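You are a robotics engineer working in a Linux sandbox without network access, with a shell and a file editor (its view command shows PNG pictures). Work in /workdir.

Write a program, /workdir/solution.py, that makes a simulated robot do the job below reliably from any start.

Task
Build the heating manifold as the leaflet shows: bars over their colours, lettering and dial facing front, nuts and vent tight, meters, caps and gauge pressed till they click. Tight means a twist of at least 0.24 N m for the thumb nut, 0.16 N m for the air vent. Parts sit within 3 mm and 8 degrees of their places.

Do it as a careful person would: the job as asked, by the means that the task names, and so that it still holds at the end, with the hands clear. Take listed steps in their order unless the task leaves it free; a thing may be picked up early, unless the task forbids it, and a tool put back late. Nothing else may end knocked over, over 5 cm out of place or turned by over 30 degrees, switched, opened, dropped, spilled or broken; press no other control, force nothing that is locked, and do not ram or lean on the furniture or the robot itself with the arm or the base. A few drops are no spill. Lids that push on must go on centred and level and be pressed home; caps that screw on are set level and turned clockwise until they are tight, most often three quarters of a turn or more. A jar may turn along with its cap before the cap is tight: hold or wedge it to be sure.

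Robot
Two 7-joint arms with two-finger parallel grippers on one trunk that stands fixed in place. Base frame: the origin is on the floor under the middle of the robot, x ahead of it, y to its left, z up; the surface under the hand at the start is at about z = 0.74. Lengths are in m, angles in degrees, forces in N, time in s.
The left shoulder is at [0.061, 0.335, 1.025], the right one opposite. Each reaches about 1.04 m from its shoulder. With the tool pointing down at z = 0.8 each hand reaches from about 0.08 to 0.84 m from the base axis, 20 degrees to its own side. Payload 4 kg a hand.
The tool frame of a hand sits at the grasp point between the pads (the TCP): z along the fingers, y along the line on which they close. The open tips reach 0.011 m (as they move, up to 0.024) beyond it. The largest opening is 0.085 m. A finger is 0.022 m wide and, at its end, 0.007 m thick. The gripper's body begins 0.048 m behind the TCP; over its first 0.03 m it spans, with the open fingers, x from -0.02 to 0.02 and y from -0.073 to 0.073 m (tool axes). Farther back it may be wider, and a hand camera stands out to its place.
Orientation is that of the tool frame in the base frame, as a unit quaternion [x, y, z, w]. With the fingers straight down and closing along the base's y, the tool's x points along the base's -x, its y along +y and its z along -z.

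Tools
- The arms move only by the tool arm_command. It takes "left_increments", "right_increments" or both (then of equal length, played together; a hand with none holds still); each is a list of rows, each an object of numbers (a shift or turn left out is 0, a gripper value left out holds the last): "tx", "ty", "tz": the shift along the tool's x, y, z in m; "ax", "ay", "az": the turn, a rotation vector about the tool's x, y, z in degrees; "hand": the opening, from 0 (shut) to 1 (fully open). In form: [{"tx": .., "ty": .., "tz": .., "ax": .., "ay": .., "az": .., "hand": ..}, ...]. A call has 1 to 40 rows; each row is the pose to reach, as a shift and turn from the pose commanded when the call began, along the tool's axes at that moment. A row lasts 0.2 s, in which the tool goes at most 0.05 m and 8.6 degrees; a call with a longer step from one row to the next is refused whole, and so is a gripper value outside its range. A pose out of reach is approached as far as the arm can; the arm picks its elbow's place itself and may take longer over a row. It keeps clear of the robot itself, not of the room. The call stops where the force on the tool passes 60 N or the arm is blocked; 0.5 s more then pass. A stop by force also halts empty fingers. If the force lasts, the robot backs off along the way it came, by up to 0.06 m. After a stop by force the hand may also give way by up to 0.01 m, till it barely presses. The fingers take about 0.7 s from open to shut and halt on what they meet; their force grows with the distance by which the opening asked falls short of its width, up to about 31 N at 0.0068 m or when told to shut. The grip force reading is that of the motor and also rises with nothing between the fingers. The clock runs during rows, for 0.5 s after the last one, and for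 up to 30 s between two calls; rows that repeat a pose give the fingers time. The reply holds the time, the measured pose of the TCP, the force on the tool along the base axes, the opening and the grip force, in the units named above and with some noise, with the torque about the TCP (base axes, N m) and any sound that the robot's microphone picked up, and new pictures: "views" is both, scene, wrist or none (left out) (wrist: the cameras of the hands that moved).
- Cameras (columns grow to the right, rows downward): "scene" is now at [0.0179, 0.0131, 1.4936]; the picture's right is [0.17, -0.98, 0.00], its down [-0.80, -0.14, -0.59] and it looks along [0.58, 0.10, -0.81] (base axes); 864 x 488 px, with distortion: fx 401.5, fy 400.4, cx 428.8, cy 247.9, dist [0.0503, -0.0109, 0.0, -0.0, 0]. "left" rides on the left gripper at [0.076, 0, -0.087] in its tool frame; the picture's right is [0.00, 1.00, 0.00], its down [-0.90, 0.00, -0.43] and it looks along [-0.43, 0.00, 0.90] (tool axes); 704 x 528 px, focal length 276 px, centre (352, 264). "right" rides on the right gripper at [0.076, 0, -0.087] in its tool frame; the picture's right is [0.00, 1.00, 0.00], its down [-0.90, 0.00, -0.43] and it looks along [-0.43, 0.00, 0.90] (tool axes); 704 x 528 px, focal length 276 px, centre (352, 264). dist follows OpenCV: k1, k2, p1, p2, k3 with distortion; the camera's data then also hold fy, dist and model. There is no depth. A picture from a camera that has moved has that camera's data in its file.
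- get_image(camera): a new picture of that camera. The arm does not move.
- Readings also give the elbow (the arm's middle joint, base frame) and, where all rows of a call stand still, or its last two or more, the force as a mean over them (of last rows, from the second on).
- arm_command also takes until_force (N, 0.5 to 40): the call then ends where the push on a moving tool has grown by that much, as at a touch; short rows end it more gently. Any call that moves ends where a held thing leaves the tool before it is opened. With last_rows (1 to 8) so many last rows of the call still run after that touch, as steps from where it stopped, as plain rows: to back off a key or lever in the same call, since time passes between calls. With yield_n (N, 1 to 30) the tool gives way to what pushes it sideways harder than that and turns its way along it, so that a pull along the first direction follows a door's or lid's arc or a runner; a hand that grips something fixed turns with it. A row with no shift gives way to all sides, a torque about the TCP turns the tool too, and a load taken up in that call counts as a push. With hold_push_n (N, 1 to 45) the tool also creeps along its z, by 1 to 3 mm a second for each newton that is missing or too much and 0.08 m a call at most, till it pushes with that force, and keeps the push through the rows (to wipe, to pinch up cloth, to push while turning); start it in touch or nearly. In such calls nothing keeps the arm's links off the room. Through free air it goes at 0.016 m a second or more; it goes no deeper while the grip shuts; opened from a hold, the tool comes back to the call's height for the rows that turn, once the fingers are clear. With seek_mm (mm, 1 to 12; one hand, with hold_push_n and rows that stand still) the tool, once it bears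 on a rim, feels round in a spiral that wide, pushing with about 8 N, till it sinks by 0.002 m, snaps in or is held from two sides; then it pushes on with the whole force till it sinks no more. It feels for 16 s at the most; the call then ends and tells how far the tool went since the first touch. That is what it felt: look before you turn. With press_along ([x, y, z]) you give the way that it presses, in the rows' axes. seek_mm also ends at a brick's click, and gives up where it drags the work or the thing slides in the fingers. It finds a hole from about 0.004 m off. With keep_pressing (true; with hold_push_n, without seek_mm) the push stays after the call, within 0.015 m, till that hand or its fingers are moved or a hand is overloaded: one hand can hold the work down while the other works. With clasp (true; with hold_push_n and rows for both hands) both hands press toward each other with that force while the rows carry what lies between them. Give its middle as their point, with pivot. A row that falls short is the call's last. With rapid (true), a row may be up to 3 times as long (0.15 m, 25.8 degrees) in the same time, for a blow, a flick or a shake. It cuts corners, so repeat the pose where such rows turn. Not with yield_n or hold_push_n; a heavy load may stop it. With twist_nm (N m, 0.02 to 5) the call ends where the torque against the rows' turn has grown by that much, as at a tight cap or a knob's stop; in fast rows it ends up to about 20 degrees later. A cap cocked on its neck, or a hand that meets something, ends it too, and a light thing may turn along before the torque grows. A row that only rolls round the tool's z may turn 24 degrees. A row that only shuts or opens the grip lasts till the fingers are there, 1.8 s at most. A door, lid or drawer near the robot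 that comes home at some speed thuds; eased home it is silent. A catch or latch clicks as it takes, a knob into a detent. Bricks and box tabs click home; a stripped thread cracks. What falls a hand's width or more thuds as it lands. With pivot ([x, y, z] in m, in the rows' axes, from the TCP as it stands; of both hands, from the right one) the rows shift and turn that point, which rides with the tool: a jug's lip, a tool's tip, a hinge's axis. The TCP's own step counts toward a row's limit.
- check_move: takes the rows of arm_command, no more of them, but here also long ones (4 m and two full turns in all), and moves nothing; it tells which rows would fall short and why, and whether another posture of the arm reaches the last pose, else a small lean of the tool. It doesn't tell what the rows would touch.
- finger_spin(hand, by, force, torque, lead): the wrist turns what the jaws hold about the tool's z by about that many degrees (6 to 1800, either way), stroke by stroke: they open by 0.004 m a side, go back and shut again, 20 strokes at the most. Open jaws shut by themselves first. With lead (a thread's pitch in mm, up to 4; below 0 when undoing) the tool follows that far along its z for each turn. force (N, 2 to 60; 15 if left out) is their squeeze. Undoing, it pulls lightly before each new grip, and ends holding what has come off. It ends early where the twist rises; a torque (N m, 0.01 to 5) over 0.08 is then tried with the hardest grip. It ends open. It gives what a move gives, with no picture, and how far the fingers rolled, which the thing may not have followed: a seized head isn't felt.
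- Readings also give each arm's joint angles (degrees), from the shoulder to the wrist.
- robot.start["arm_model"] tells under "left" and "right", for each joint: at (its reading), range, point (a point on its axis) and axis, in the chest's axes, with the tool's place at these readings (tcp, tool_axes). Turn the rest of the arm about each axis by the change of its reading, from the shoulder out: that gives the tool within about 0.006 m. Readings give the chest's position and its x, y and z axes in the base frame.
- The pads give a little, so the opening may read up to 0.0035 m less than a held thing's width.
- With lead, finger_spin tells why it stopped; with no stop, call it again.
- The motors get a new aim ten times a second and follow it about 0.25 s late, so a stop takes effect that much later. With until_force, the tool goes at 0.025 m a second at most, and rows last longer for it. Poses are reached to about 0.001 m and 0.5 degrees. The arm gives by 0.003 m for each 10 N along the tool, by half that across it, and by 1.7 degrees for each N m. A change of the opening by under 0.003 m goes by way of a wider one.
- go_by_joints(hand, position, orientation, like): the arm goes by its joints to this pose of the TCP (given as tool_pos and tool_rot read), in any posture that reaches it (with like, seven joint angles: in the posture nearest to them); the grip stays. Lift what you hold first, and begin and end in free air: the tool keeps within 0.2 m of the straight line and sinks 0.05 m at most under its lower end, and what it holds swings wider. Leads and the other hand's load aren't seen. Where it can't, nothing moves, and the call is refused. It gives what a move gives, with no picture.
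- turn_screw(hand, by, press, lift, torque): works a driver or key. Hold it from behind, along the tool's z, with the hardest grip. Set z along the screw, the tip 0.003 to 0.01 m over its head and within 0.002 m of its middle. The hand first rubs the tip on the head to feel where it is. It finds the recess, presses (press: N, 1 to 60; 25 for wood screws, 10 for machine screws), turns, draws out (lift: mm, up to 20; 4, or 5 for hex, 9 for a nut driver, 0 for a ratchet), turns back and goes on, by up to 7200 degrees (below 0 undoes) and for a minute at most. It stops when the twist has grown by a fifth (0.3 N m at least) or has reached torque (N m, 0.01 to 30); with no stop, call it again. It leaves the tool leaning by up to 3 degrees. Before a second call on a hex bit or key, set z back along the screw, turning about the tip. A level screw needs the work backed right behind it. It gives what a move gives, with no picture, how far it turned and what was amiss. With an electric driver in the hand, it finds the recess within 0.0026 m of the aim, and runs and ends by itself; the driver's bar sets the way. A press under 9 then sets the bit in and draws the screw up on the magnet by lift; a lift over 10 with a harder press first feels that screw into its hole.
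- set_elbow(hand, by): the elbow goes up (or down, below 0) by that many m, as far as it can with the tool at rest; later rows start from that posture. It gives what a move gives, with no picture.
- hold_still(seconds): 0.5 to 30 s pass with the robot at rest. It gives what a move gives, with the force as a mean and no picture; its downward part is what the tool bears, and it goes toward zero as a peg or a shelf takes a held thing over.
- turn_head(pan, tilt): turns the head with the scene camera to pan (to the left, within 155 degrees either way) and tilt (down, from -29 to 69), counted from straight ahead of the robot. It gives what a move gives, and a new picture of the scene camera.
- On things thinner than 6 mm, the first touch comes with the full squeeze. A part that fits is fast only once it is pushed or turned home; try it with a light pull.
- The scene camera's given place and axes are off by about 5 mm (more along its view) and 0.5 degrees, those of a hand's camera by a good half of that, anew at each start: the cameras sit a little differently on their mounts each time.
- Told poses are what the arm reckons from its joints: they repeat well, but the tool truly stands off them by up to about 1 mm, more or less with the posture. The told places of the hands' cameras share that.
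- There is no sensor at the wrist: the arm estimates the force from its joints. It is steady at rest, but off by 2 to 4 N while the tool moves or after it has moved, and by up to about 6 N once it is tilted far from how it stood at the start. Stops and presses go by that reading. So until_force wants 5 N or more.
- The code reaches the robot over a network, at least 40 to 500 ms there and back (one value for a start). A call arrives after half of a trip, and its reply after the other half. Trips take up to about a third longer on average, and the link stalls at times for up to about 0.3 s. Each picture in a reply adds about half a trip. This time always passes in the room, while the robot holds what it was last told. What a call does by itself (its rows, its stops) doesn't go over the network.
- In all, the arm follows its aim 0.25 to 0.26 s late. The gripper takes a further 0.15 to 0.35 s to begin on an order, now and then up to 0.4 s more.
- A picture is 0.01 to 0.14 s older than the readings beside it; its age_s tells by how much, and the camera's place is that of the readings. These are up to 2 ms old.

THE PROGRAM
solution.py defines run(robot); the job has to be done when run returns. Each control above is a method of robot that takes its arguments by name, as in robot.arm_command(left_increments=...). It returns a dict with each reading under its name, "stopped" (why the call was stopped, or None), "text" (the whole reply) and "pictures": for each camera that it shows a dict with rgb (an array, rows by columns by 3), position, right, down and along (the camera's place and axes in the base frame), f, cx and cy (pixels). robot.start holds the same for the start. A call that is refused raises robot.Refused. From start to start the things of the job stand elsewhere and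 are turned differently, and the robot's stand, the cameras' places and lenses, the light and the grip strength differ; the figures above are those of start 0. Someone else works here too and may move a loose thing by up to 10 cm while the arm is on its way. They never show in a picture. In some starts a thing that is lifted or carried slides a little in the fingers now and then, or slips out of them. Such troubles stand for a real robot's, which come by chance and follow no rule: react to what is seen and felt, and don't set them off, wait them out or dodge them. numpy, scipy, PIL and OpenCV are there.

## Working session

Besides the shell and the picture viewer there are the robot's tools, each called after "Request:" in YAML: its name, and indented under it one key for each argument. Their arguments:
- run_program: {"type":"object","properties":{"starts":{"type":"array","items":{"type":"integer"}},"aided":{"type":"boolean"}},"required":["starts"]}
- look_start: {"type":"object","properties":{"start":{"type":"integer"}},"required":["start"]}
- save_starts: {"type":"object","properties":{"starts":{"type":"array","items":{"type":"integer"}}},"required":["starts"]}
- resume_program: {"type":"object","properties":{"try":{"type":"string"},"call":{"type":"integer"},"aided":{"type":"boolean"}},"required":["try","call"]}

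Start 0 reads:
time_s: 0.0
left_tool_pos: [0.4439, 0.1217, 1.0962]
left_tool_rot: [0.0, 1.0, 0.0, 0.0]
left_ft_force: [0.0, 0.0, 0.0]
left_ft_torque: [0.0, 0.0, 0.0]
left_gripper_width: 0.0852
left_finger_force: 0.0
left_joint angles: [12.2, 18.7, -23.6, 76.3, 7.4, 86.4, 144.8]
left_elbow: [0.1911, 0.308, 1.4241]
right_tool_pos: [0.3996, -0.2273, 1.1071]
right_tool_rot: [0.0, 1.0, 0.0, 0.0]
right_ft_force: [0.0, 0.0, 0.0]
right_ft_torque: [0.0, 0.0, 0.0]
right_gripper_width: 0.0852
right_finger_force: 0.2
right_joint angles: [-40.0, 18.3, -76.4, 87.8, 17.8, 87.8, 143.6]
right_elbow: [0.15, -0.419, 1.4261]
chest position: [0.0, 0.0001, 1.0248]
chest axes: [[1.0, -0.0002, 0.0], [0.0002, 1.0, 0.0], [0.0, 0.0, 1.0]]
head pan, tilt: [10.0, 54.1]
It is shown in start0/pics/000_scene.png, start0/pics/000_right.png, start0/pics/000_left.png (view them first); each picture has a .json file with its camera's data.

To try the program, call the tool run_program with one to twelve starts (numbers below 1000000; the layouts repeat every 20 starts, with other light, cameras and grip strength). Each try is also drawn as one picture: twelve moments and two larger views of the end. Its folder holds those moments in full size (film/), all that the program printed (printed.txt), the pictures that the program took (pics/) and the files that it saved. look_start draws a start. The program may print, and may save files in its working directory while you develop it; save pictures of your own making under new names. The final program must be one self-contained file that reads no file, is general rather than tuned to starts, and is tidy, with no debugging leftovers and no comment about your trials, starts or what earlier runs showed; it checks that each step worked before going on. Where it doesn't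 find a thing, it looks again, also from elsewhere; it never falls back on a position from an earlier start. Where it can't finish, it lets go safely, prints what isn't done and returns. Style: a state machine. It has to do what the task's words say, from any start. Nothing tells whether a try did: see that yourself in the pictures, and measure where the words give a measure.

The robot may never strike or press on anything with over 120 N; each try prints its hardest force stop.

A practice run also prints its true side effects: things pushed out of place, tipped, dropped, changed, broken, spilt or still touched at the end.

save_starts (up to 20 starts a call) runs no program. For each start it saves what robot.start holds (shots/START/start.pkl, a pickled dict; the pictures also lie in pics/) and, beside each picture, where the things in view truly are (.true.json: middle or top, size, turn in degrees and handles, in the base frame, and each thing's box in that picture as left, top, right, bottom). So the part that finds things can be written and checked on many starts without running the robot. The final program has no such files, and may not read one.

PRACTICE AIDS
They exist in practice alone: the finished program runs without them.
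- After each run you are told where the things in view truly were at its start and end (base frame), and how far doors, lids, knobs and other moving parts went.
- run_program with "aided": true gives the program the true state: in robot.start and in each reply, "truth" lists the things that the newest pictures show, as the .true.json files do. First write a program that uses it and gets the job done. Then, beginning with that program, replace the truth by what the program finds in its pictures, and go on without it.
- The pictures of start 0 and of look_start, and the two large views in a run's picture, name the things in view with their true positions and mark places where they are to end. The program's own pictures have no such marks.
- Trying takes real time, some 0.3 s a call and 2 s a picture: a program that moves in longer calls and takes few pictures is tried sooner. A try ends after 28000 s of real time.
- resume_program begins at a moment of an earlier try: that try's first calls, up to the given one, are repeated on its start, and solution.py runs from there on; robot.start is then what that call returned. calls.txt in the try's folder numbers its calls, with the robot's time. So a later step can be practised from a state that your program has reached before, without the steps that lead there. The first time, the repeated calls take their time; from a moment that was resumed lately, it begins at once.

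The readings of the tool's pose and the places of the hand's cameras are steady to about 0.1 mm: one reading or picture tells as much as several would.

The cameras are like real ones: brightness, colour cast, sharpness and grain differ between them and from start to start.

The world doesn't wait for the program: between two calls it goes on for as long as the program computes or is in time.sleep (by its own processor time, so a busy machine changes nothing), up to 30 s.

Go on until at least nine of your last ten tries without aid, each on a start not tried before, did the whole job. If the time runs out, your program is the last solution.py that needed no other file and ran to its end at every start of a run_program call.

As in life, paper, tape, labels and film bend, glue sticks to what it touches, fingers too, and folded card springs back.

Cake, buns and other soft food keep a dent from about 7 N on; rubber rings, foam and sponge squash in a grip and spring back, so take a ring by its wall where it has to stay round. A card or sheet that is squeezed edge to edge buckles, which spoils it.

```bash
cd /workdir && ls -laR . | head -60 && cat start0/pics/*.json
```

```text
.:
total 16
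drwxr-xr-x  4 agent agent 4096 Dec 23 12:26 .
drwxr-xr-x 22 root  root  4096 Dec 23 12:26 ..
drwxr-xr-x  2 agent agent 4096 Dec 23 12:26 pics
drwxr-xr-x  3 agent agent 4096 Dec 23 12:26 start0

./pics:
total 8
drwxr-xr-x 2 agent agent 4096 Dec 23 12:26 .
drwxr-xr-x 4 agent agent 4096 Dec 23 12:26 ..

./start0:
total 12
drwxr-xr-x 3 agent agent 4096 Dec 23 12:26 .
drwxr-xr-x 4 agent agent 4096 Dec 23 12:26 ..
drwxr-xr-x 2 agent agent 4096 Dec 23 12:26 pics

./start0/pics:
total 1672
drwxr-xr-x 2 agent agent   4096 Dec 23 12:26 .
drwxr-xr-x 3 agent agent   4096 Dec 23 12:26 ..
-rw-r--r-- 1 agent agent    195 Jan  1  1970 000_left.json
-rw-r--r-- 1 agent agent 584200 Jan  1  1970 000_left.png
-rw-r--r-- 1 agent agent    194 Jan  1  1970 000_right.json
-rw-r--r-- 1 agent agent 524900 Jan  1  1970 000_right.png
-rw-r--r-- 1 agent agent    271 Jan  1  1970 000_scene.json
-rw-r--r-- 1 agent agent 576955 Jan  1  1970 000_scene.png
{"position": [0.3674, 0.1216, 1.1823], "right": [-0.0022, 1.0, 0.0001], "down": [0.9017, 0.0019, 0.4323], "along": [0.4323, 0.0011, -0.9017], "f": 275.6, "cx": 352.0, "cy": 264.0, "age_s": 0.038}{"position": [0.3241, -0.2265, 1.1938], "right": [-0.001, 1.0, 0.0015], "down": [0.9017, 0.0003, 0.4323], "along": [0.4323, 0.0018, -0.9017], "f": 275.6, "cx": 352.0, "cy": 264.0, "age_s": 0.04}{"position": [0.0179, 0.0131, 1.4936], "right": [0.1732, -0.9849, 0.0], "down": [-0.7979, -0.1403, -0.5862], "along": [0.5773, 0.1015, -0.8102], "f": 401.5, "cx": 428.8, "cy": 247.9, "fy": 400.4, "dist": [0.0503, -0.0109, 0.0, -0.0, 0], "model": "radial", "age_s": 0.041}
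```

View /workdir/start0/pics/000_scene.png

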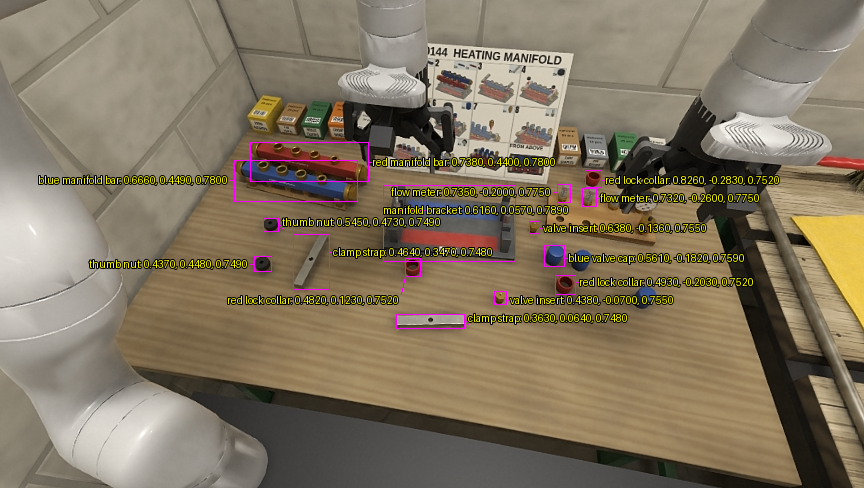

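View /workdir/start0/pics/000_right.png

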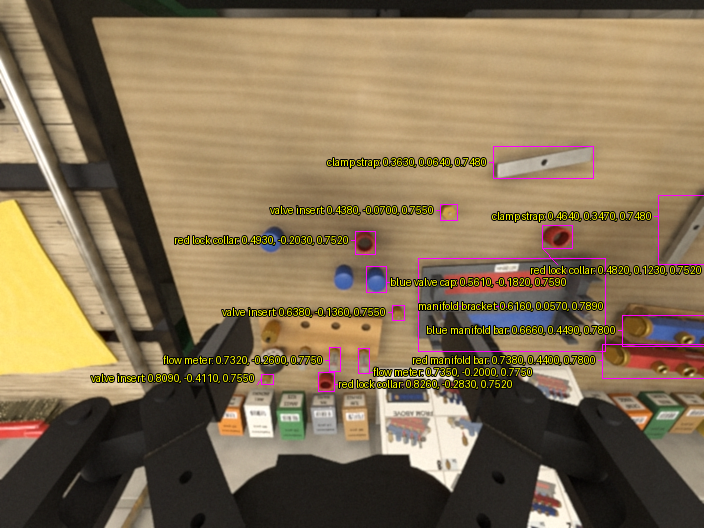

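View /workdir/start0/pics/000_left.png

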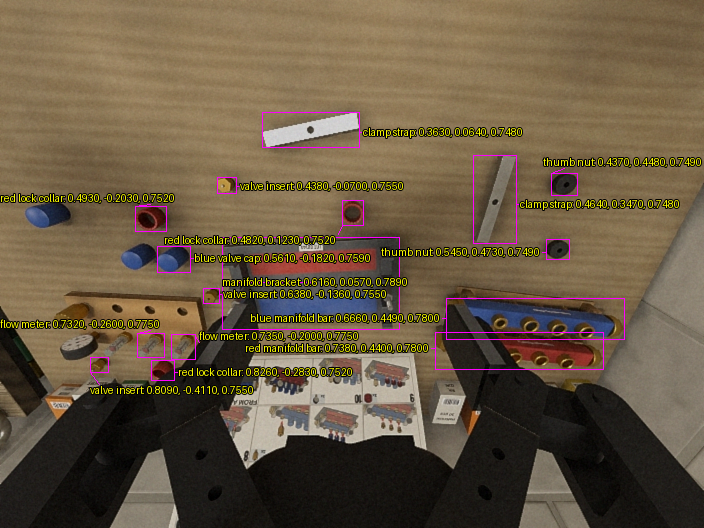

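Request:
save_starts:
  starts: [0,1,2,3,4,5,6,7,8,9,10,11,12,13,14,15,16,17,18,19]

```text
shots/0: start.pkl, pics/000_scene.true.json, pics/000_right.true.json, pics/000_left.true.json
shots/1: start.pkl, pics/000_scene.true.json, pics/000_right.true.json, pics/000_left.true.json
shots/2: start.pkl, pics/000_scene.true.json, pics/000_right.true.json, pics/000_left.true.json
shots/3: start.pkl, pics/000_scene.true.json, pics/000_right.true.json, pics/000_left.true.json
shots/4: start.pkl, pics/000_scene.true.json, pics/000_right.true.json, pics/000_left.true.json
shots/5: start.pkl, pics/000_scene.true.json, pics/000_right.true.json, pics/000_left.true.json
shots/6: start.pkl, pics/000_scene.true.json, pics/000_right.true.json, pics/000_left.true.json
shots/7: start.pkl, pics/000_scene.true.json, pics/000_right.true.json, pics/000_left.true.json
shots/8: start.pkl, pics/000_scene.true.json, pics/000_right.true.json, pics/000_left.true.json
shots/9: start.pkl, pics/000_scene.true.json, pics/000_right.true.json, pics/000_left.true.json
shots/10: start.pkl, pics/000_scene.true.json, pics/000_right.true.json, pics/000_left.true.json
shots/11: start.pkl, pics/000_scene.true.json, pics/000_right.true.json, pics/000_left.true.json
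shots/12: start.pkl, pics/000_scene.true.json, pics/000_right.true.json, pics/000_left.true.json
shots/13: start.pkl, pics/000_scene.true.json, pics/000_right.true.json, pics/000_left.true.json
shots/14: start.pkl, pics/000_scene.true.json, pics/000_right.true.json, pics/000_left.true.json
shots/15: start.pkl, pics/000_scene.true.json, pics/000_right.true.json, pics/000_left.true.json
shots/16: start.pkl, pics/000_scene.true.json, pics/000_right.true.json, pics/000_left.true.json
shots/17: start.pkl, pics/000_scene.true.json, pics/000_right.true.json, pics/000_left.true.json
shots/18: start.pkl, pics/000_scene.true.json, pics/000_right.true.json, pics/000_left.true.json
shots/19: start.pkl, pics/000_scene.true.json, pics/000_right.true.json, pics/000_left.true.json
```

```bash
cd /workdir && nproc && free -g && python3 -c "import cv2, scipy, numpy, PIL; print(cv2.__version__, scipy.__version__, numpy.__version__, PIL.__version__)"; python3 --version; pip list 2>/dev/null
```

```text
2
               total        used        free      shared  buff/cache   available
Mem:               3           0           3           0           0           3
Swap:              0           0           0
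4.12.0 1.16.1 2.3.5 12.3.0
Python 3.13.15
```

```bash
cd /workdir && ls shots/0 shots/0/pics && python3 -c "
import json
d=json.load(open('shots/0/pics/000_scene.true.json'))
print(type(d))
if isinstance(d,dict):
    for k,v in d.items():
        if isinstance(v,list):
            print(k)
            for x in v: print('  ',x)
        else: print(k,v)
else:
    for x in d: print(x)
import pickle
s=pickle.load(open('shots/0/start.pkl','rb'))
for k,v in s.items():
    if k=='pictures':
        for c,p in v.items(): print(c,{a:(b.shape if a=='rgb' else b) for a,b in p.items()})
    else: print(k,v)
"
```

```text
shots/0:
pics
start.pkl

shots/0/pics:
000_left.json
000_left.png
000_left.true.json
000_right.json
000_right.png
000_right.true.json
000_scene.json
000_scene.png
000_scene.true.json
<class 'dict'>
time_s 0.0
things
   {'name': 'manifold bracket', 'centre': [0.616, 0.057, 0.789], 'size': [0.3, 0.164, 0.098], 'yaw': -87.0, 'tilt': 0, 'foot_top_z': [0.74, 0.838], 'box': [383, 185, 515, 261]}
   {'name': 'red manifold bar', 'centre': [0.738, 0.44, 0.78], 'size': [0.312, 0.041, 0.064], 'yaw': -97.0, 'tilt': 0, 'foot_top_z': [0.748, 0.812], 'box': [250, 142, 368, 181]}
   {'name': 'blue manifold bar', 'centre': [0.666, 0.449, 0.78], 'size': [0.312, 0.041, 0.064], 'yaw': -97.0, 'tilt': 0, 'foot_top_z': [0.748, 0.812], 'box': [234, 160, 357, 201]}
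   {'name': 'clamp strap', 'centre': [0.464, 0.347, 0.748], 'size': [0.02, 0.136, 0.016], 'yaw': 85.0, 'tilt': 0, 'foot_top_z': [0.74, 0.756], 'box': [293, 234, 329, 289]}
   {'name': 'clamp strap', 'centre': [0.363, 0.064, 0.748], 'size': [0.02, 0.136, 0.016], 'yaw': -169.0, 'tilt': 0, 'foot_top_z': [0.74, 0.756], 'box': [396, 314, 464, 328]}
   {'name': 'red lock collar', 'centre': [0.482, 0.123, 0.752], 'size': [0.034, 0.034, 0.024], 'yaw': 165.0, 'tilt': 0, 'foot_top_z': [0.74, 0.764], 'box': [405, 258, 420, 276]}
   {'name': 'valve insert', 'centre': [0.438, -0.07, 0.755], 'size': [0.023, 0.02, 0.03], 'yaw': 133.0, 'tilt': 0, 'foot_top_z': [0.74, 0.77], 'box': [494, 291, 506, 304]}
   {'name': 'red lock collar', 'centre': [0.493, -0.203, 0.752], 'size': [0.034, 0.034, 0.024], 'yaw': -5.0, 'tilt': 0, 'foot_top_z': [0.74, 0.764], 'box': [555, 275, 575, 294]}
   {'name': 'valve insert', 'centre': [0.809, -0.411, 0.755], 'size': [0.023, 0.02, 0.03], 'yaw': -171.0, 'tilt': 0, 'foot_top_z': [0.74, 0.77]}
   {'name': 'red lock collar', 'centre': [0.826, -0.283, 0.752], 'size': [0.034, 0.034, 0.024], 'yaw': -145.0, 'tilt': 0, 'foot_top_z': [0.74, 0.764], 'box': [585, 170, 601, 187]}
   {'name': 'valve insert', 'centre': [0.638, -0.136, 0.755], 'size': [0.023, 0.02, 0.03], 'yaw': -61.0, 'tilt': 0, 'foot_top_z': [0.74, 0.77], 'box': [529, 221, 539, 233]}
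   {'name': 'thumb nut', 'centre': [0.437, 0.448, 0.749], 'size': [0.032, 0.032, 0.018], 'yaw': -100.0, 'tilt': 0, 'foot_top_z': [0.74, 0.758], 'box': [254, 256, 271, 271]}
   {'name': 'thumb nut', 'centre': [0.545, 0.473, 0.749], 'size': [0.032, 0.032, 0.018], 'yaw': -97.0, 'tilt': 0, 'foot_top_z': [0.74, 0.758], 'box': [263, 218, 278, 231]}
   {'name': 'flow meter', 'centre': [0.735, -0.2, 0.775], 'size': [0.025, 0.022, 0.061], 'yaw': -93.0, 'tilt': 0, 'foot_top_z': [0.745, 0.806], 'box': [557, 184, 570, 202]}
   {'name': 'blue valve cap', 'centre': [0.561, -0.182, 0.759], 'size': [0.034, 0.034, 0.038], 'yaw': 29.0, 'tilt': 0, 'foot_top_z': [0.74, 0.778], 'box': [544, 245, 564, 266]}
   {'name': 'flow meter', 'centre': [0.732, -0.26, 0.775], 'size': [0.025, 0.022, 0.061], 'yaw': -93.0, 'tilt': 0, 'foot_top_z': [0.745, 0.806], 'box': [582, 188, 596, 206]}
stopped None
text time_s: 0.0
left_tool_pos: [0.4439, 0.1217, 1.0962]
left_tool_rot: [0.0, 1.0, 0.0, 0.0]
left_ft_force: [0.0, 0.0, 0.0]
left_ft_torque: [0.0, 0.0, 0.0]
left_gripper_width: 0.0852
left_finger_force: 0.0
left_joint angles: [12.2, 18.7, -23.6, 76.3, 7.4, 86.4, 144.8]
left_elbow: [0.1911, 0.308, 1.4241]
right_tool_pos: [0.3996, -0.2273, 1.1071]
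right_tool_rot: [0.0, 1.0, 0.0, 0.0]
right_ft_force: [0.0, 0.0, 0.0]
right_ft_torque: [0.0, 0.0, 0.0]
right_gripper_width: 0.0852
right_finger_force: 0.2
right_joint angles: [-40.0, 18.3, -76.4, 87.8, 17.8, 87.8, 143.6]
right_elbow: [0.15, -0.419, 1.4261]
chest position: [0.0, 0.0001, 1.0248]
chest axes: [[1.0, -0.0002, 0.0], [0.0002, 1.0, 0.0], [0.0, 0.0, 1.0]]
head pan, tilt: [10.0, 54.1]
time_s 0.0
left_tool_pos [0.4439, 0.1217, 1.0962]
left_tool_rot [0.0, 1.0, 0.0, 0.0]
left_ft_force [0.0, 0.0, 0.0]
left_ft_torque [0.0, 0.0, 0.0]
left_gripper_width 0.0852
left_finger_force 0.0
left_joint angles [12.2, 18.7, -23.6, 76.3, 7.4, 86.4, 144.8]
left_elbow [0.1911, 0.308, 1.4241]
right_tool_pos [0.3996, -0.2273, 1.1071]
right_tool_rot [0.0, 1.0, 0.0, 0.0]
right_ft_force [0.0, 0.0, 0.0]
right_ft_torque [0.0, 0.0, 0.0]
right_gripper_width 0.0852
right_finger_force 0.2
right_joint angles [-40.0, 18.3, -76.4, 87.8, 17.8, 87.8, 143.6]
right_elbow [0.15, -0.419, 1.4261]
chest position [0.0, 0.0001, 1.0248]
chest axes [[1.0, -0.0002, 0.0], [0.0002, 1.0, 0.0], [0.0, 0.0, 1.0]]
head pan, tilt [10.0, 54.1]
scene {'position': array([0.0179, 0.0131, 1.4936]), 'right': array([ 0.1732, -0.9849,  0.    ]), 'down': array([-0.7979, -0.1403, -0.5862]), 'along': array([ 0.5773,  0.1015, -0.8102]), 'f': 401.5, 'cx': 428.8, 'cy': 247.9, 'fy': 400.4, 'dist': array([ 0.0503, -0.0109,  0.    , -0.    ,  0.    ]), 'model': 'radial', 'age_s': 0.041, 'rgb': (488, 864, 3)}
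right {'position': array([ 0.3241, -0.2265,  1.1938]), 'right': array([-0.001 ,  1.    ,  0.0015]), 'down': array([9.017e-01, 3.000e-04, 4.323e-01]), 'along': array([ 0.4323,  0.0018, -0.9017]), 'f': 275.6, 'cx': 352.0, 'cy': 264.0, 'age_s': 0.04, 'rgb': (528, 704, 3)}
left {'position': array([0.3674, 0.1216, 1.1823]), 'right': array([-2.2e-03,  1.0e+00,  1.0e-04]), 'down': array([0.9017, 0.0019, 0.4323]), 'along': array([ 0.4323,  0.0011, -0.9017]), 'f': 275.6, 'cx': 352.0, 'cy': 264.0, 'age_s': 0.038, 'rgb': (528, 704, 3)}
arm_model {'left': {'at': [12.18, 18.72, -23.63, 76.3, 7.42, 86.44, 144.81], 'range': [[-175.0, 175.0], [-126.0, 126.0], [-175.0, 175.0], [2.0, 145.0], [-175.0, 175.0], [-117.0, 117.0], [-175.0, 175.0]], 'point': [[0.06, 0.33, -0.1284], [0.0611, 0.3353, 0.0], [0.1285, 0.3272, 0.1993], [0.1908, 0.3078, 0.3993], [0.3574, 0.1828, 0.3874], [0.4437, 0.1218, 0.3809], [0.4437, 0.1216, 0.2134]], 'axis': [[0.0, 0.0, -1.0], [0.2111, 0.9775, 0.0], [0.3136, -0.0677, 0.9471], [0.5644, 0.8154, -0.1286], [0.8161, -0.5746, -0.0613], [0.5757, 0.8177, 0.0003], [0.0008, -0.0002, -1.0]], 'slides': [False, False, False, False, False, False, False], 'tcp': [0.4439, 0.1216, 0.0714], 'tool_axes': [[-1.0, -0.0008, -0.0008], [-0.0008, 1.0, -0.0002], [0.0008, -0.0002, -1.0]]}, 'right': {'at': [-39.97, 18.32, -76.37, 87.77, 17.79, 87.81, 143.6], 'range': [[-175.0, 175.0], [-126.0, 126.0], [-175.0, 175.0], [2.0, 145.0], [-175.0, 175.0], [-117.0, 117.0], [-175.0, 175.0]], 'point': [[0.06, -0.33, -0.1284], [0.0565, -0.3341, 0.0], [0.1031, -0.3815, 0.1997], [0.1503, -0.419, 0.4014], [0.3144, -0.2905, 0.3956], [0.3995, -0.2276, 0.3917], [0.3995, -0.2273, 0.2242]], 'axis': [[0.0, 0.0, 1.0], [0.6424, 0.7664, 0.0], [-0.2409, 0.2019, -0.9493], [-0.5557, 0.7732, 0.3054], [-0.8045, -0.5928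, 0.0371], [-0.5932, 0.805, 0.0002], [-0.0008, -0.0009, 1.0]], 'slides': [False, False, False, False, False, False, False], 'tcp': [0.3997, -0.2272, 0.0822], 'tool_axes': [[-1.0, 0.0003, -0.0008], [0.0003, 1.0, 0.0009], [0.0008, 0.0009, -1.0]]}}
```

View /workdir/shots/0/pics/000_scene.png

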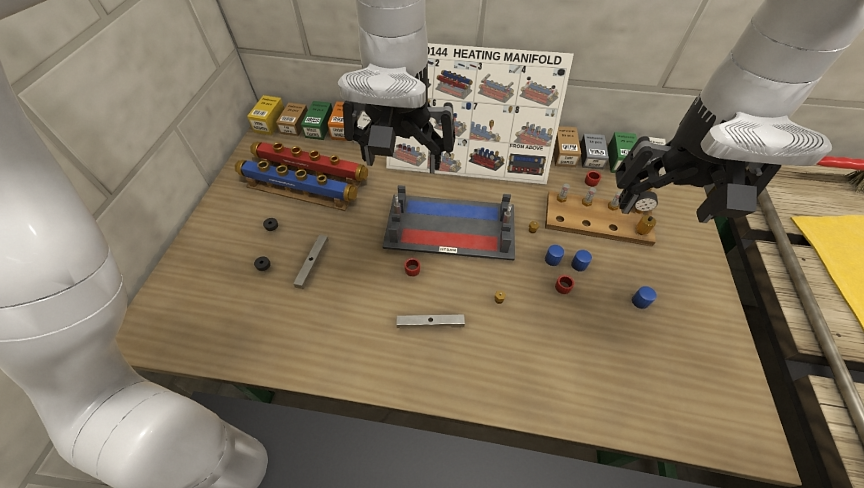

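```bash
cd /workdir && mkdir -p dev && python3 -c "
import cv2, numpy as np
for g in range(5):
    ims=[cv2.imread(f'shots/{i}/pics/000_scene.png') for i in range(g*4,g*4+4)]
    for i,im in enumerate(ims): cv2.putText(im,str(g*4+i),(10,30),0,1,(0,0,255),2)
    m=np.vstack([np.hstack(ims[:2]),np.hstack(ims[2:])])
    cv2.imwrite(f'dev/m{g}.png',m)
"
python3 -c "
import json,glob
for i in range(20):
    T={}
    for c in ['scene','left','right']:
        for t in json.load(open(f'shots/{i}/pics/000_{c}.true.json'))['things']:
            T[(t['name'],tuple(t['centre']))]=t
    print('---',i)
    print('; '.join(f\"{k[0]} {t['centre'][0]:.2f},{t['centre'][1]:.2f},{t['centre'][2]:.3f} {t['yaw']:.0f}\" for k,t in sorted(T.items()) if 'manifold' in k[0] or k[0] not in ('thumb nut','clamp strap','valve insert','red lock collar','blue valve cap','flow meter')))
"
```

```text
--- 0
blue manifold bar 0.67,0.45,0.780 -97; manifold bracket 0.62,0.06,0.789 -87; red manifold bar 0.74,0.44,0.780 -97
--- 1
blue manifold bar 0.71,0.37,0.780 -88; manifold bracket 0.59,0.06,0.789 -24; red manifold bar 0.78,0.37,0.780 -88
--- 2
blue manifold bar 0.72,0.26,0.780 -90; manifold bracket 0.57,-0.07,0.789 24; red manifold bar 0.80,0.26,0.780 -90
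--- 3
blue manifold bar 0.66,0.40,0.780 -87; manifold bracket 0.41,0.13,0.789 -165; red manifold bar 0.73,0.40,0.780 -87
--- 4
blue manifold bar 0.67,0.29,0.780 -90; manifold bracket 0.49,-0.04,0.789 88; red manifold bar 0.75,0.29,0.780 -90
--- 5
blue manifold bar 0.66,0.40,0.780 -94; manifold bracket 0.57,0.04,0.789 -88; red manifold bar 0.73,0.40,0.780 -94
--- 6
blue manifold bar 0.68,0.43,0.780 -80; manifold bracket 0.58,0.06,0.789 -92; red manifold bar 0.75,0.45,0.780 -80
--- 7
blue manifold bar 0.71,0.34,0.780 -90; manifold bracket 0.45,0.12,0.789 -102; red manifold bar 0.78,0.34,0.780 -90
--- 8
blue manifold bar 0.71,0.28,0.780 -94; manifold bracket 0.48,0.03,0.789 39; red manifold bar 0.79,0.28,0.780 -94
--- 9
blue manifold bar 0.67,0.40,0.780 -90; manifold bracket 0.55,0.05,0.789 67; red manifold bar 0.75,0.40,0.780 -90
--- 10
blue manifold bar 0.72,0.29,0.780 -90; manifold bracket 0.63,-0.04,0.789 -88; red manifold bar 0.79,0.29,0.780 -90
--- 11
blue manifold bar 0.68,0.44,0.780 -85; manifold bracket 0.57,0.06,0.789 -91; red manifold bar 0.75,0.45,0.780 -85
--- 12
blue manifold bar 0.73,0.32,0.780 -90; manifold bracket 0.59,-0.04,0.789 96; red manifold bar 0.80,0.32,0.780 -90
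--- 13
blue manifold bar 0.72,0.36,0.780 -87; manifold bracket 0.61,0.01,0.789 -88; red manifold bar 0.79,0.36,0.780 -87
--- 14
blue manifold bar 0.66,0.39,0.780 -88; manifold bracket 0.60,0.04,0.789 157; red manifold bar 0.73,0.40,0.780 -88
--- 15
blue manifold bar 0.69,0.43,0.780 -79; manifold bracket 0.56,0.05,0.789 -89; red manifold bar 0.76,0.44,0.780 -79
--- 16
blue manifold bar 0.72,0.38,0.780 -91; manifold bracket 0.65,-0.01,0.789 -89; red manifold bar 0.79,0.38,0.780 -91
--- 17
blue manifold bar 0.66,0.40,0.780 -86; manifold bracket 0.58,0.07,0.789 -90; red manifold bar 0.73,0.41,0.780 -86
--- 18
blue manifold bar 0.66,0.42,0.780 -89; manifold bracket 0.52,0.08,0.789 -168; red manifold bar 0.73,0.42,0.780 -89
--- 19
blue manifold bar 0.66,0.21,0.780 -87; manifold bracket 0.50,-0.12,0.789 -23; red manifold bar 0.73,0.22,0.780 -87
```

View /workdir/dev/m0.png

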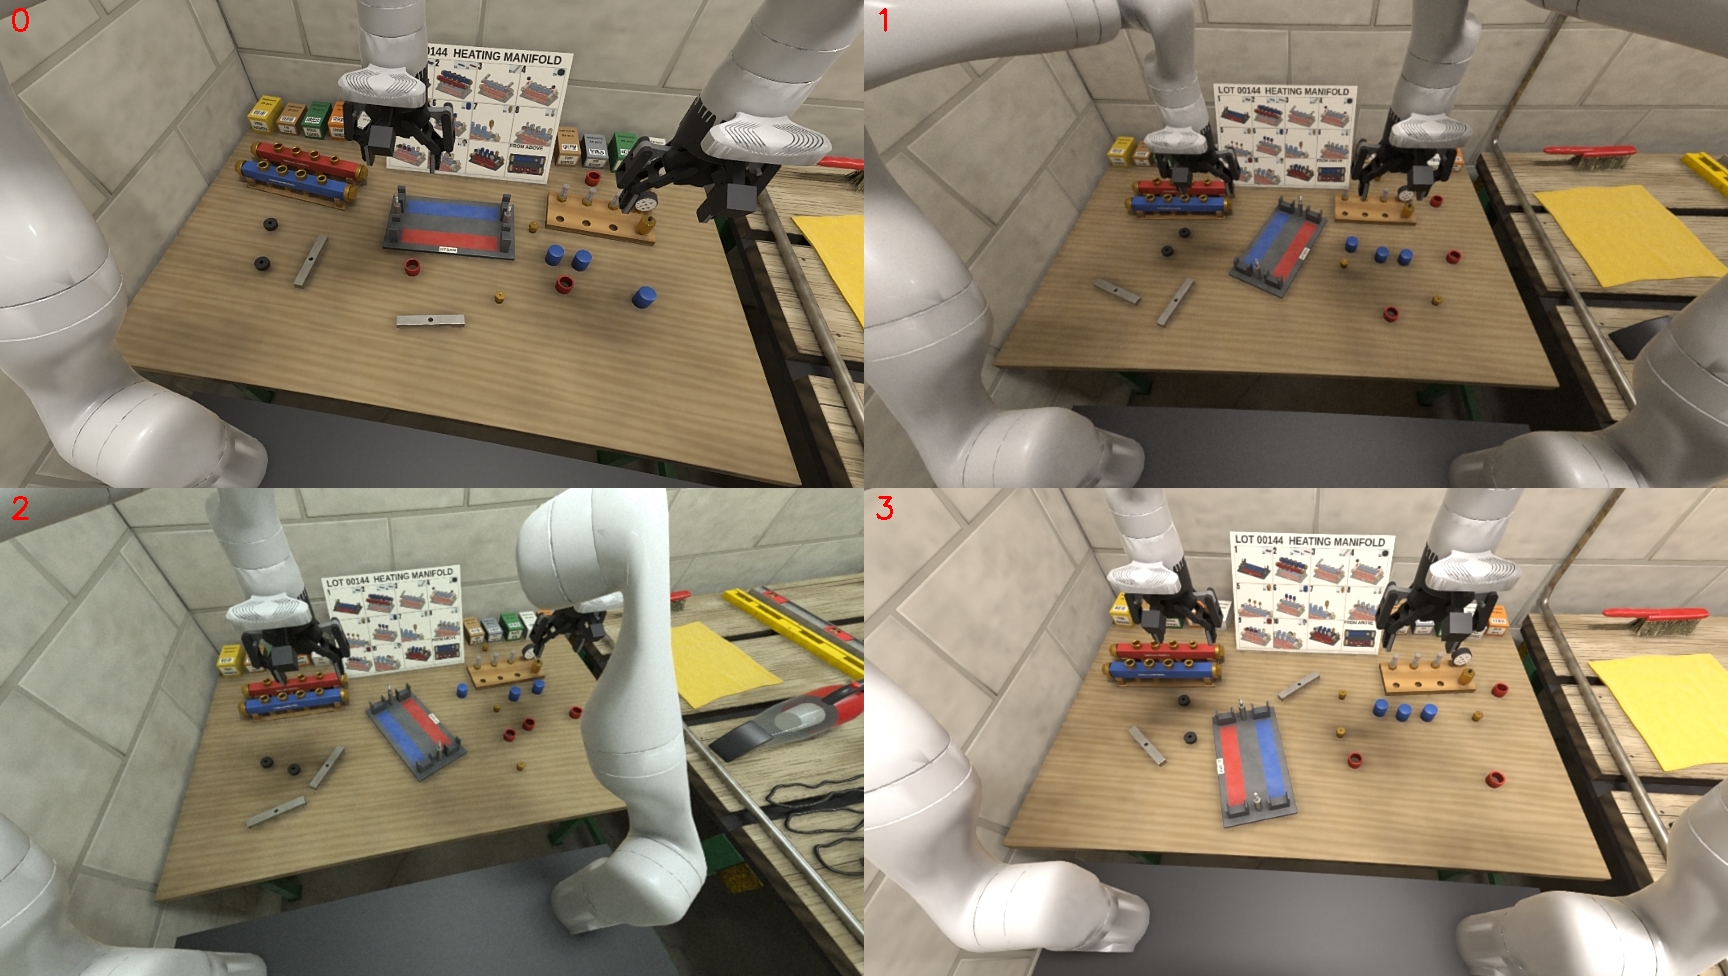

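View /workdir/dev/m1.png

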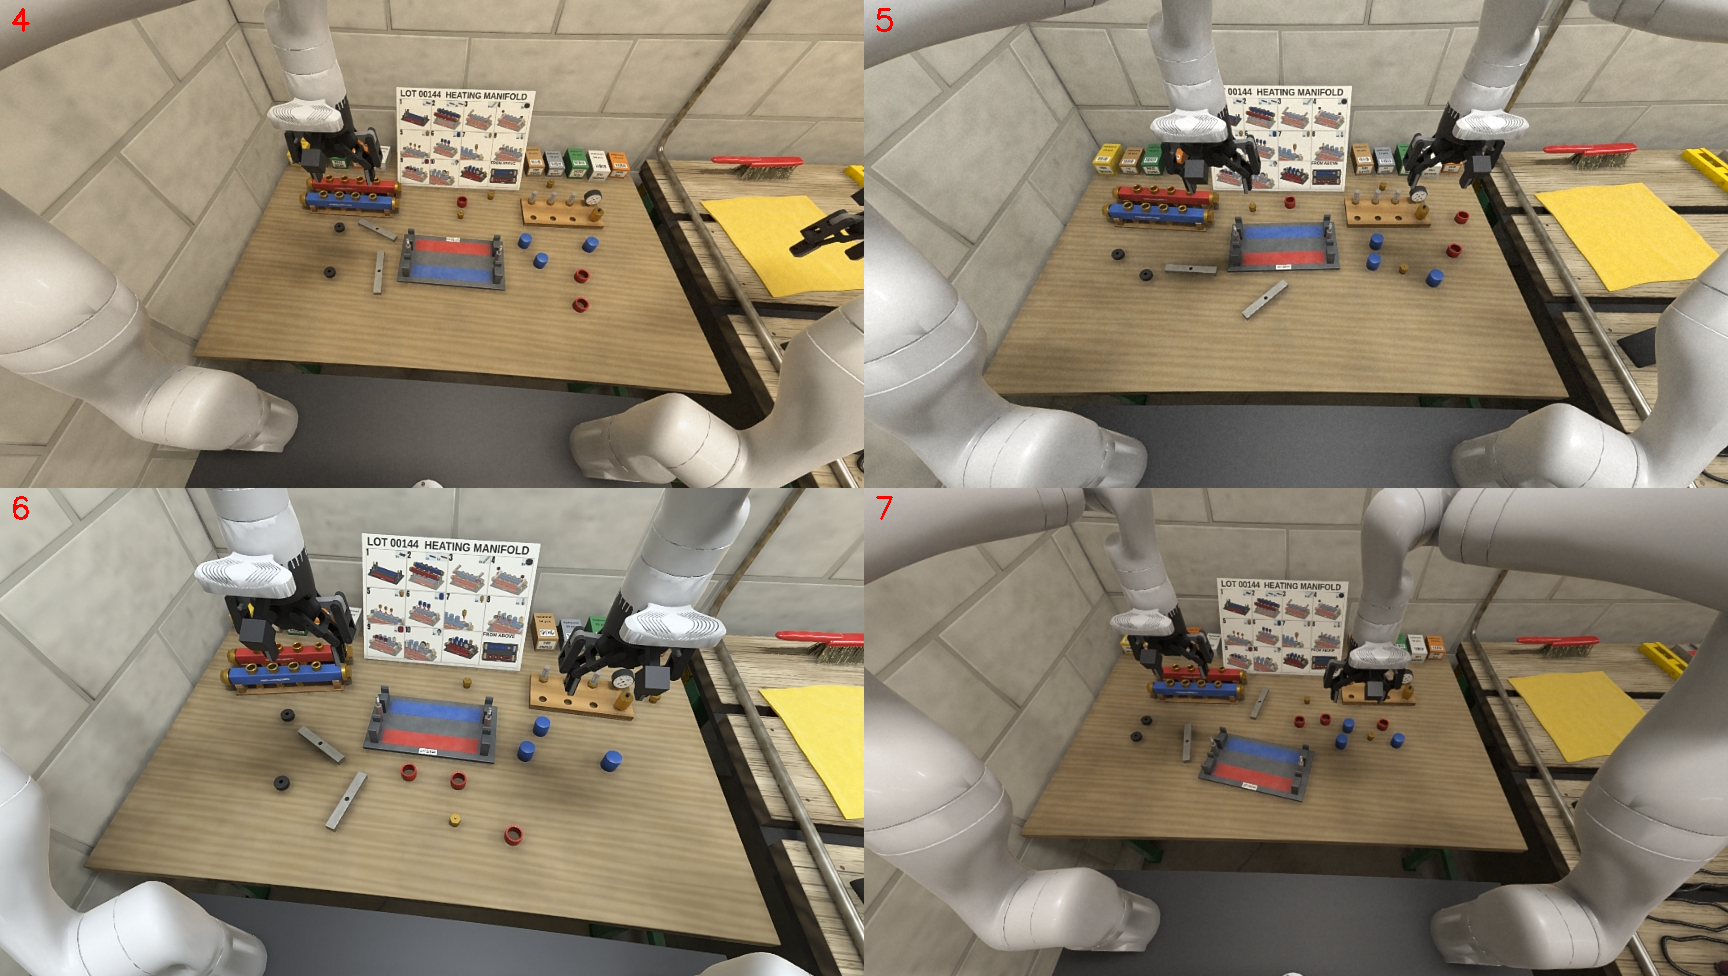

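Request:
look_start:
  start: 4

```text
time_s: 0.0
left_tool_pos: [0.4223, 0.1818, 1.1198]
left_tool_rot: [0.0, 1.0, 0.0, 0.0]
left_ft_force: [0.0, 0.0, 0.0]
left_ft_torque: [0.0, 0.0, 0.0]
left_gripper_width: 0.0853
left_finger_force: 0.0
left_joint angles: [5.4, 11.8, -21.3, 80.5, 4.3, 88.5, 153.6]
left_elbow: [0.1439, 0.328, 1.437]
right_tool_pos: [0.3738, -0.6829, 1.032]
right_tool_rot: [0.001, 1.0, 0.0, 0.0]
right_ft_force: [0.0, 0.0, 0.0]
right_ft_torque: [0.0, 0.0, 0.0]
right_gripper_width: 0.0853
right_finger_force: 0.0
right_joint angles: [-38.6, 23.3, 15.1, 80.1, -6.0, 77.4, -126.3]
right_elbow: [0.1878, -0.4389, 1.411]
chest position: [0.0002, -0.0, 1.0247]
chest axes: [[1.0, 0.0, 0.0], [0.0, 1.0, 0.0], [0.0, 0.0, 1.0]]
head pan, tilt: [3.4, 55.2]
pictures: runs/002_start4/pics/000_scene.png, runs/002_start4/pics/000_right.png, runs/002_start4/pics/000_left.png
```

```bash
cd /workdir && python3 -c "
import cv2, numpy as np
ims=[cv2.imread(f'shots/{i}/pics/000_scene.png')[40:400,130:770] for i in range(8,20)]
for i,im in enumerate(ims): cv2.putText(im,str(8+i),(10,30),0,1,(0,0,255),2)
m=np.vstack([np.hstack(ims[k*3:k*3+3]) for k in range(4)])
cv2.imwrite(f'dev/m2.png',m)
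"
```

```text
(no output)
```

View /workdir/dev/m2.png

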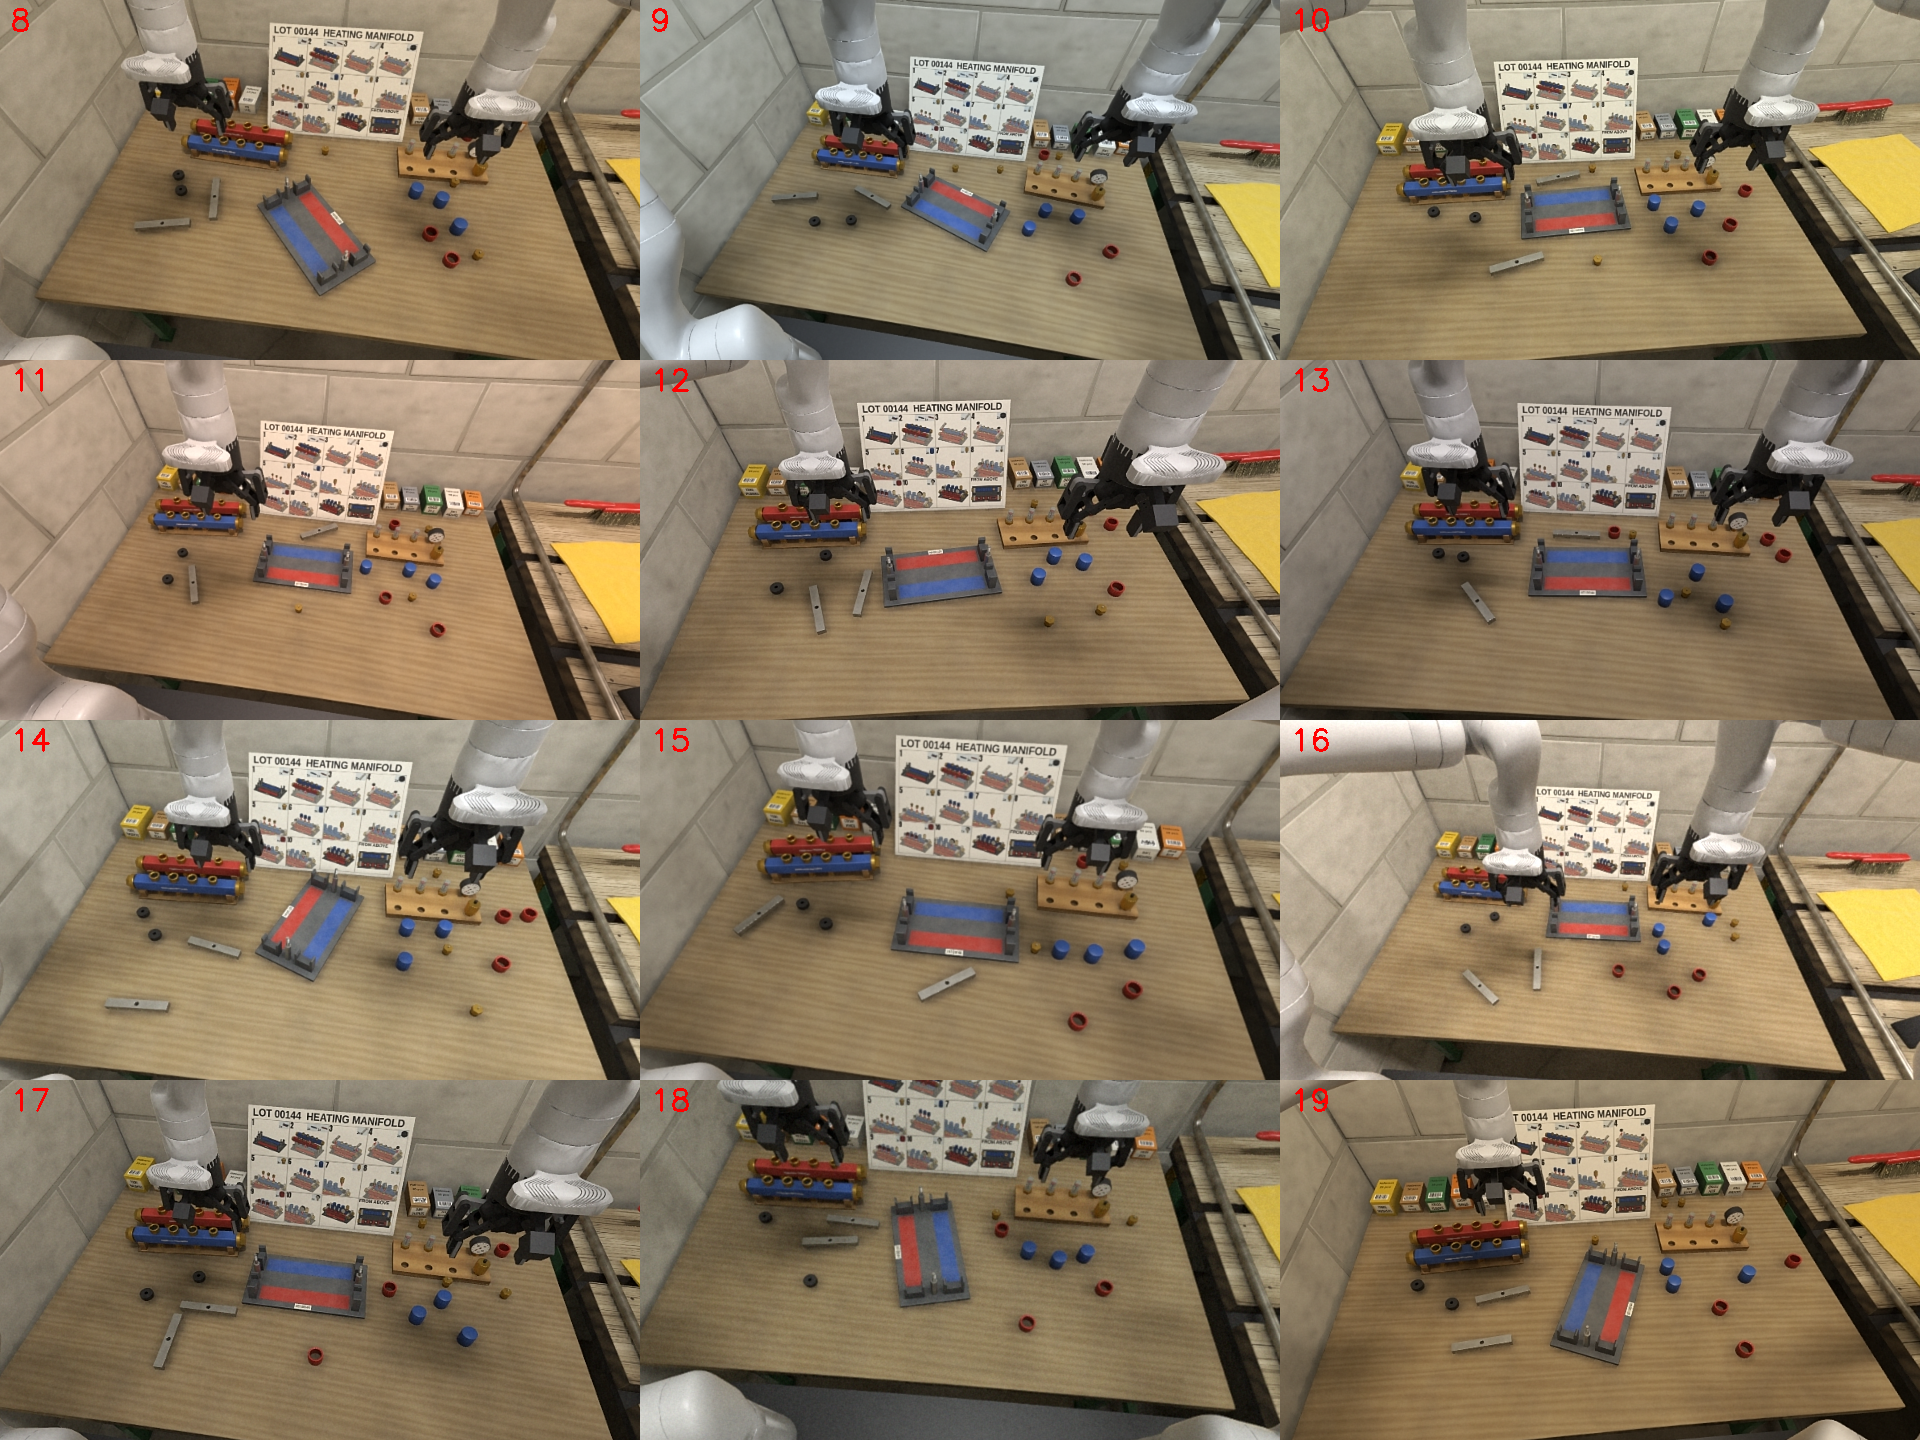

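```bash
cd /workdir && cat > dev/geo.py <<'EOF'
import numpy as np, cv2, json, pickle
from scipy.spatial.transform import Rotation as Rot
def camR(p): return np.array([p['right'],p['down'],p['along']],float)
def rays(p,uv):
    uv=np.atleast_2d(np.array(uv,float))
    x=(uv[:,0]-p['cx'])/p['f']; y=(uv[:,1]-p['cy'])/p.get('fy',p['f'])
    if 'dist' in p:
        k=p['dist']; x0,y0=x.copy(),y.copy()
        for _ in range(10):
            r2=x*x+y*y; s=1+k[0]*r2+k[1]*r2*r2+k[4]*r2**3
            x=x0/s; y=y0/s
    return np.c_[x,y,np.ones_like(x)]@camR(p)
def onz(p,uv,z):
    d=rays(p,uv); o=np.array(p['position'],float)
    return o+d*((z-o[2])/d[:,2])[:,None]
def proj(p,P):
    c=(np.atleast_2d(P)-np.array(p['position']))@camR(p).T
    x=c[:,0]/c[:,2]; y=c[:,1]/c[:,2]
    if 'dist' in p:
        k=p['dist']; r2=x*x+y*y; s=1+k[0]*r2+k[1]*r2*r2+k[4]*r2**3
        x=x*s;y=y*s
    return np.c_[p['cx']+p['f']*x,p['cy']+p.get('fy',p['f'])*y]
def load(path):
    p=json.load(open(path.replace('.png','.json'))); p['rgb']=cv2.imread(path)[:,:,::-1].copy(); return p
def tri(ps,uvs):
    A=np.zeros((3,3));b=np.zeros(3)
    for p,uv in zip(ps,uvs):
        d=rays(p,uv)[0]; d/=np.linalg.norm(d); M=np.eye(3)-np.outer(d,d); A+=M; b+=M@np.array(p['position'])
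    return np.linalg.solve(A,b)
EOF
python3 -c "
import sys; sys.path.insert(0,'dev')
from geo import *
p=load('shots/0/pics/000_scene.png')
print(onz(p,[[387,168],[547,183],[250,130],[118,363],[800,485],[740,165]],0.74))
l=load('shots/0/pics/000_left.png')
p=load('shots/6/pics/000_scene.png')
print(onz(p,[[364,659-488],[528,671-488]],0.74))
d=rays(p,[[362,533-488],[543,545-488]]); print(d, p['position'])
"
```

```text
[[ 0.79825322  0.26488232  0.74      ]
 [ 0.81460132 -0.15985003  0.74      ]
 [ 0.88132392  0.69058074  0.74      ]
 [ 0.19098132  0.6350552   0.74      ]
 [ 0.20092471 -0.54836985  0.74      ]
 [ 0.96425042 -0.6553325   0.74      ]]
[[ 0.77727461  0.26009706  0.74      ]
 [ 0.77627157 -0.17780974  0.74      ]]
[[ 0.96984531  0.26661754 -0.52628766]
 [ 0.99054279 -0.18733924 -0.54388389]] [0.0178, 0.0075, 1.4925]
```

```bash
cd /workdir && cat > dev/mlib.py <<'EOF'
import numpy as np, cv2
from scipy.spatial.transform import Rotation as Rot, Slerp
DOWN=Rot.from_quat([0,1,0,0])
def Rz(d): return Rot.from_euler('z',d,degrees=True)
def Ry(d): return Rot.from_euler('y',d,degrees=True)
def Rx(d): return Rot.from_euler('x',d,degrees=True)
class Arms:
    def __init__(s,robot):
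        s.r=robot; s.last=robot.start
    def pose(s,h): return np.array(s.last[h+'_tool_pos']),Rot.from_quat(s.last[h+'_tool_rot'])
    def rows(s,h,p,R,step=0.045,astep=8.0,hand=None):
        p0,R0=s.pose(h)
        d=R0.inv().apply(np.array(p)-p0); w=(R0.inv()*R).as_rotvec(degrees=True)
        n=int(max(1,np.ceil(np.linalg.norm(d)/step),np.ceil(np.linalg.norm(w)/astep)))
        out=[]
        for i in range(1,n+1):
            a=i/n
            r=dict(zip(['tx','ty','tz','ax','ay','az'],map(float,np.r_[d*a,w*a])))
            if hand is not None: r['hand']=hand
            out.append(r)
        return out
    def move(s,h,p,R,step=0.045,hand=None,**kw):
        rows=s.rows(h,p,R,step=step,hand=hand)
        s.last=s.r.arm_command(**{h+'_increments':rows[:40]},**kw)
        if s.last['stopped']: print('STOP',s.last['stopped'])
        return s.last
    def pic(s,c):
        r=s.r.get_image(camera=c); return r['pictures'][c]
EOF
cat dev/mlib.py > solution.py && cat >> solution.py <<'EOF'
CAM=np.array([0.076,0,-0.087])
def run(robot):
    A=Arms(robot)
    print(robot.start.get('truth'))
    R=Ry(-40)*DOWN
    for h,y,z in [('left',0.155,0.99),('left',0.155,0.90)]:
        c=np.array([0.66,y,z+0.03])
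        A.move(h,c-R.apply(CAM),R,views='wrist')
        print(A.last['text'])
    A.move('left',[0.45,0.35,1.05],DOWN)
    for h,y,z in [('right',-0.05,0.99),('right',-0.05,0.90)]:
        c=np.array([0.66,y,z+0.03])
        A.move(h,c-R.apply(CAM),R,views='wrist')
    A.move('right',[0.45,-0.35,1.05],DOWN,views='scene')
    print(A.last.get('truth'))
EOF
```

```text
(no output)
```

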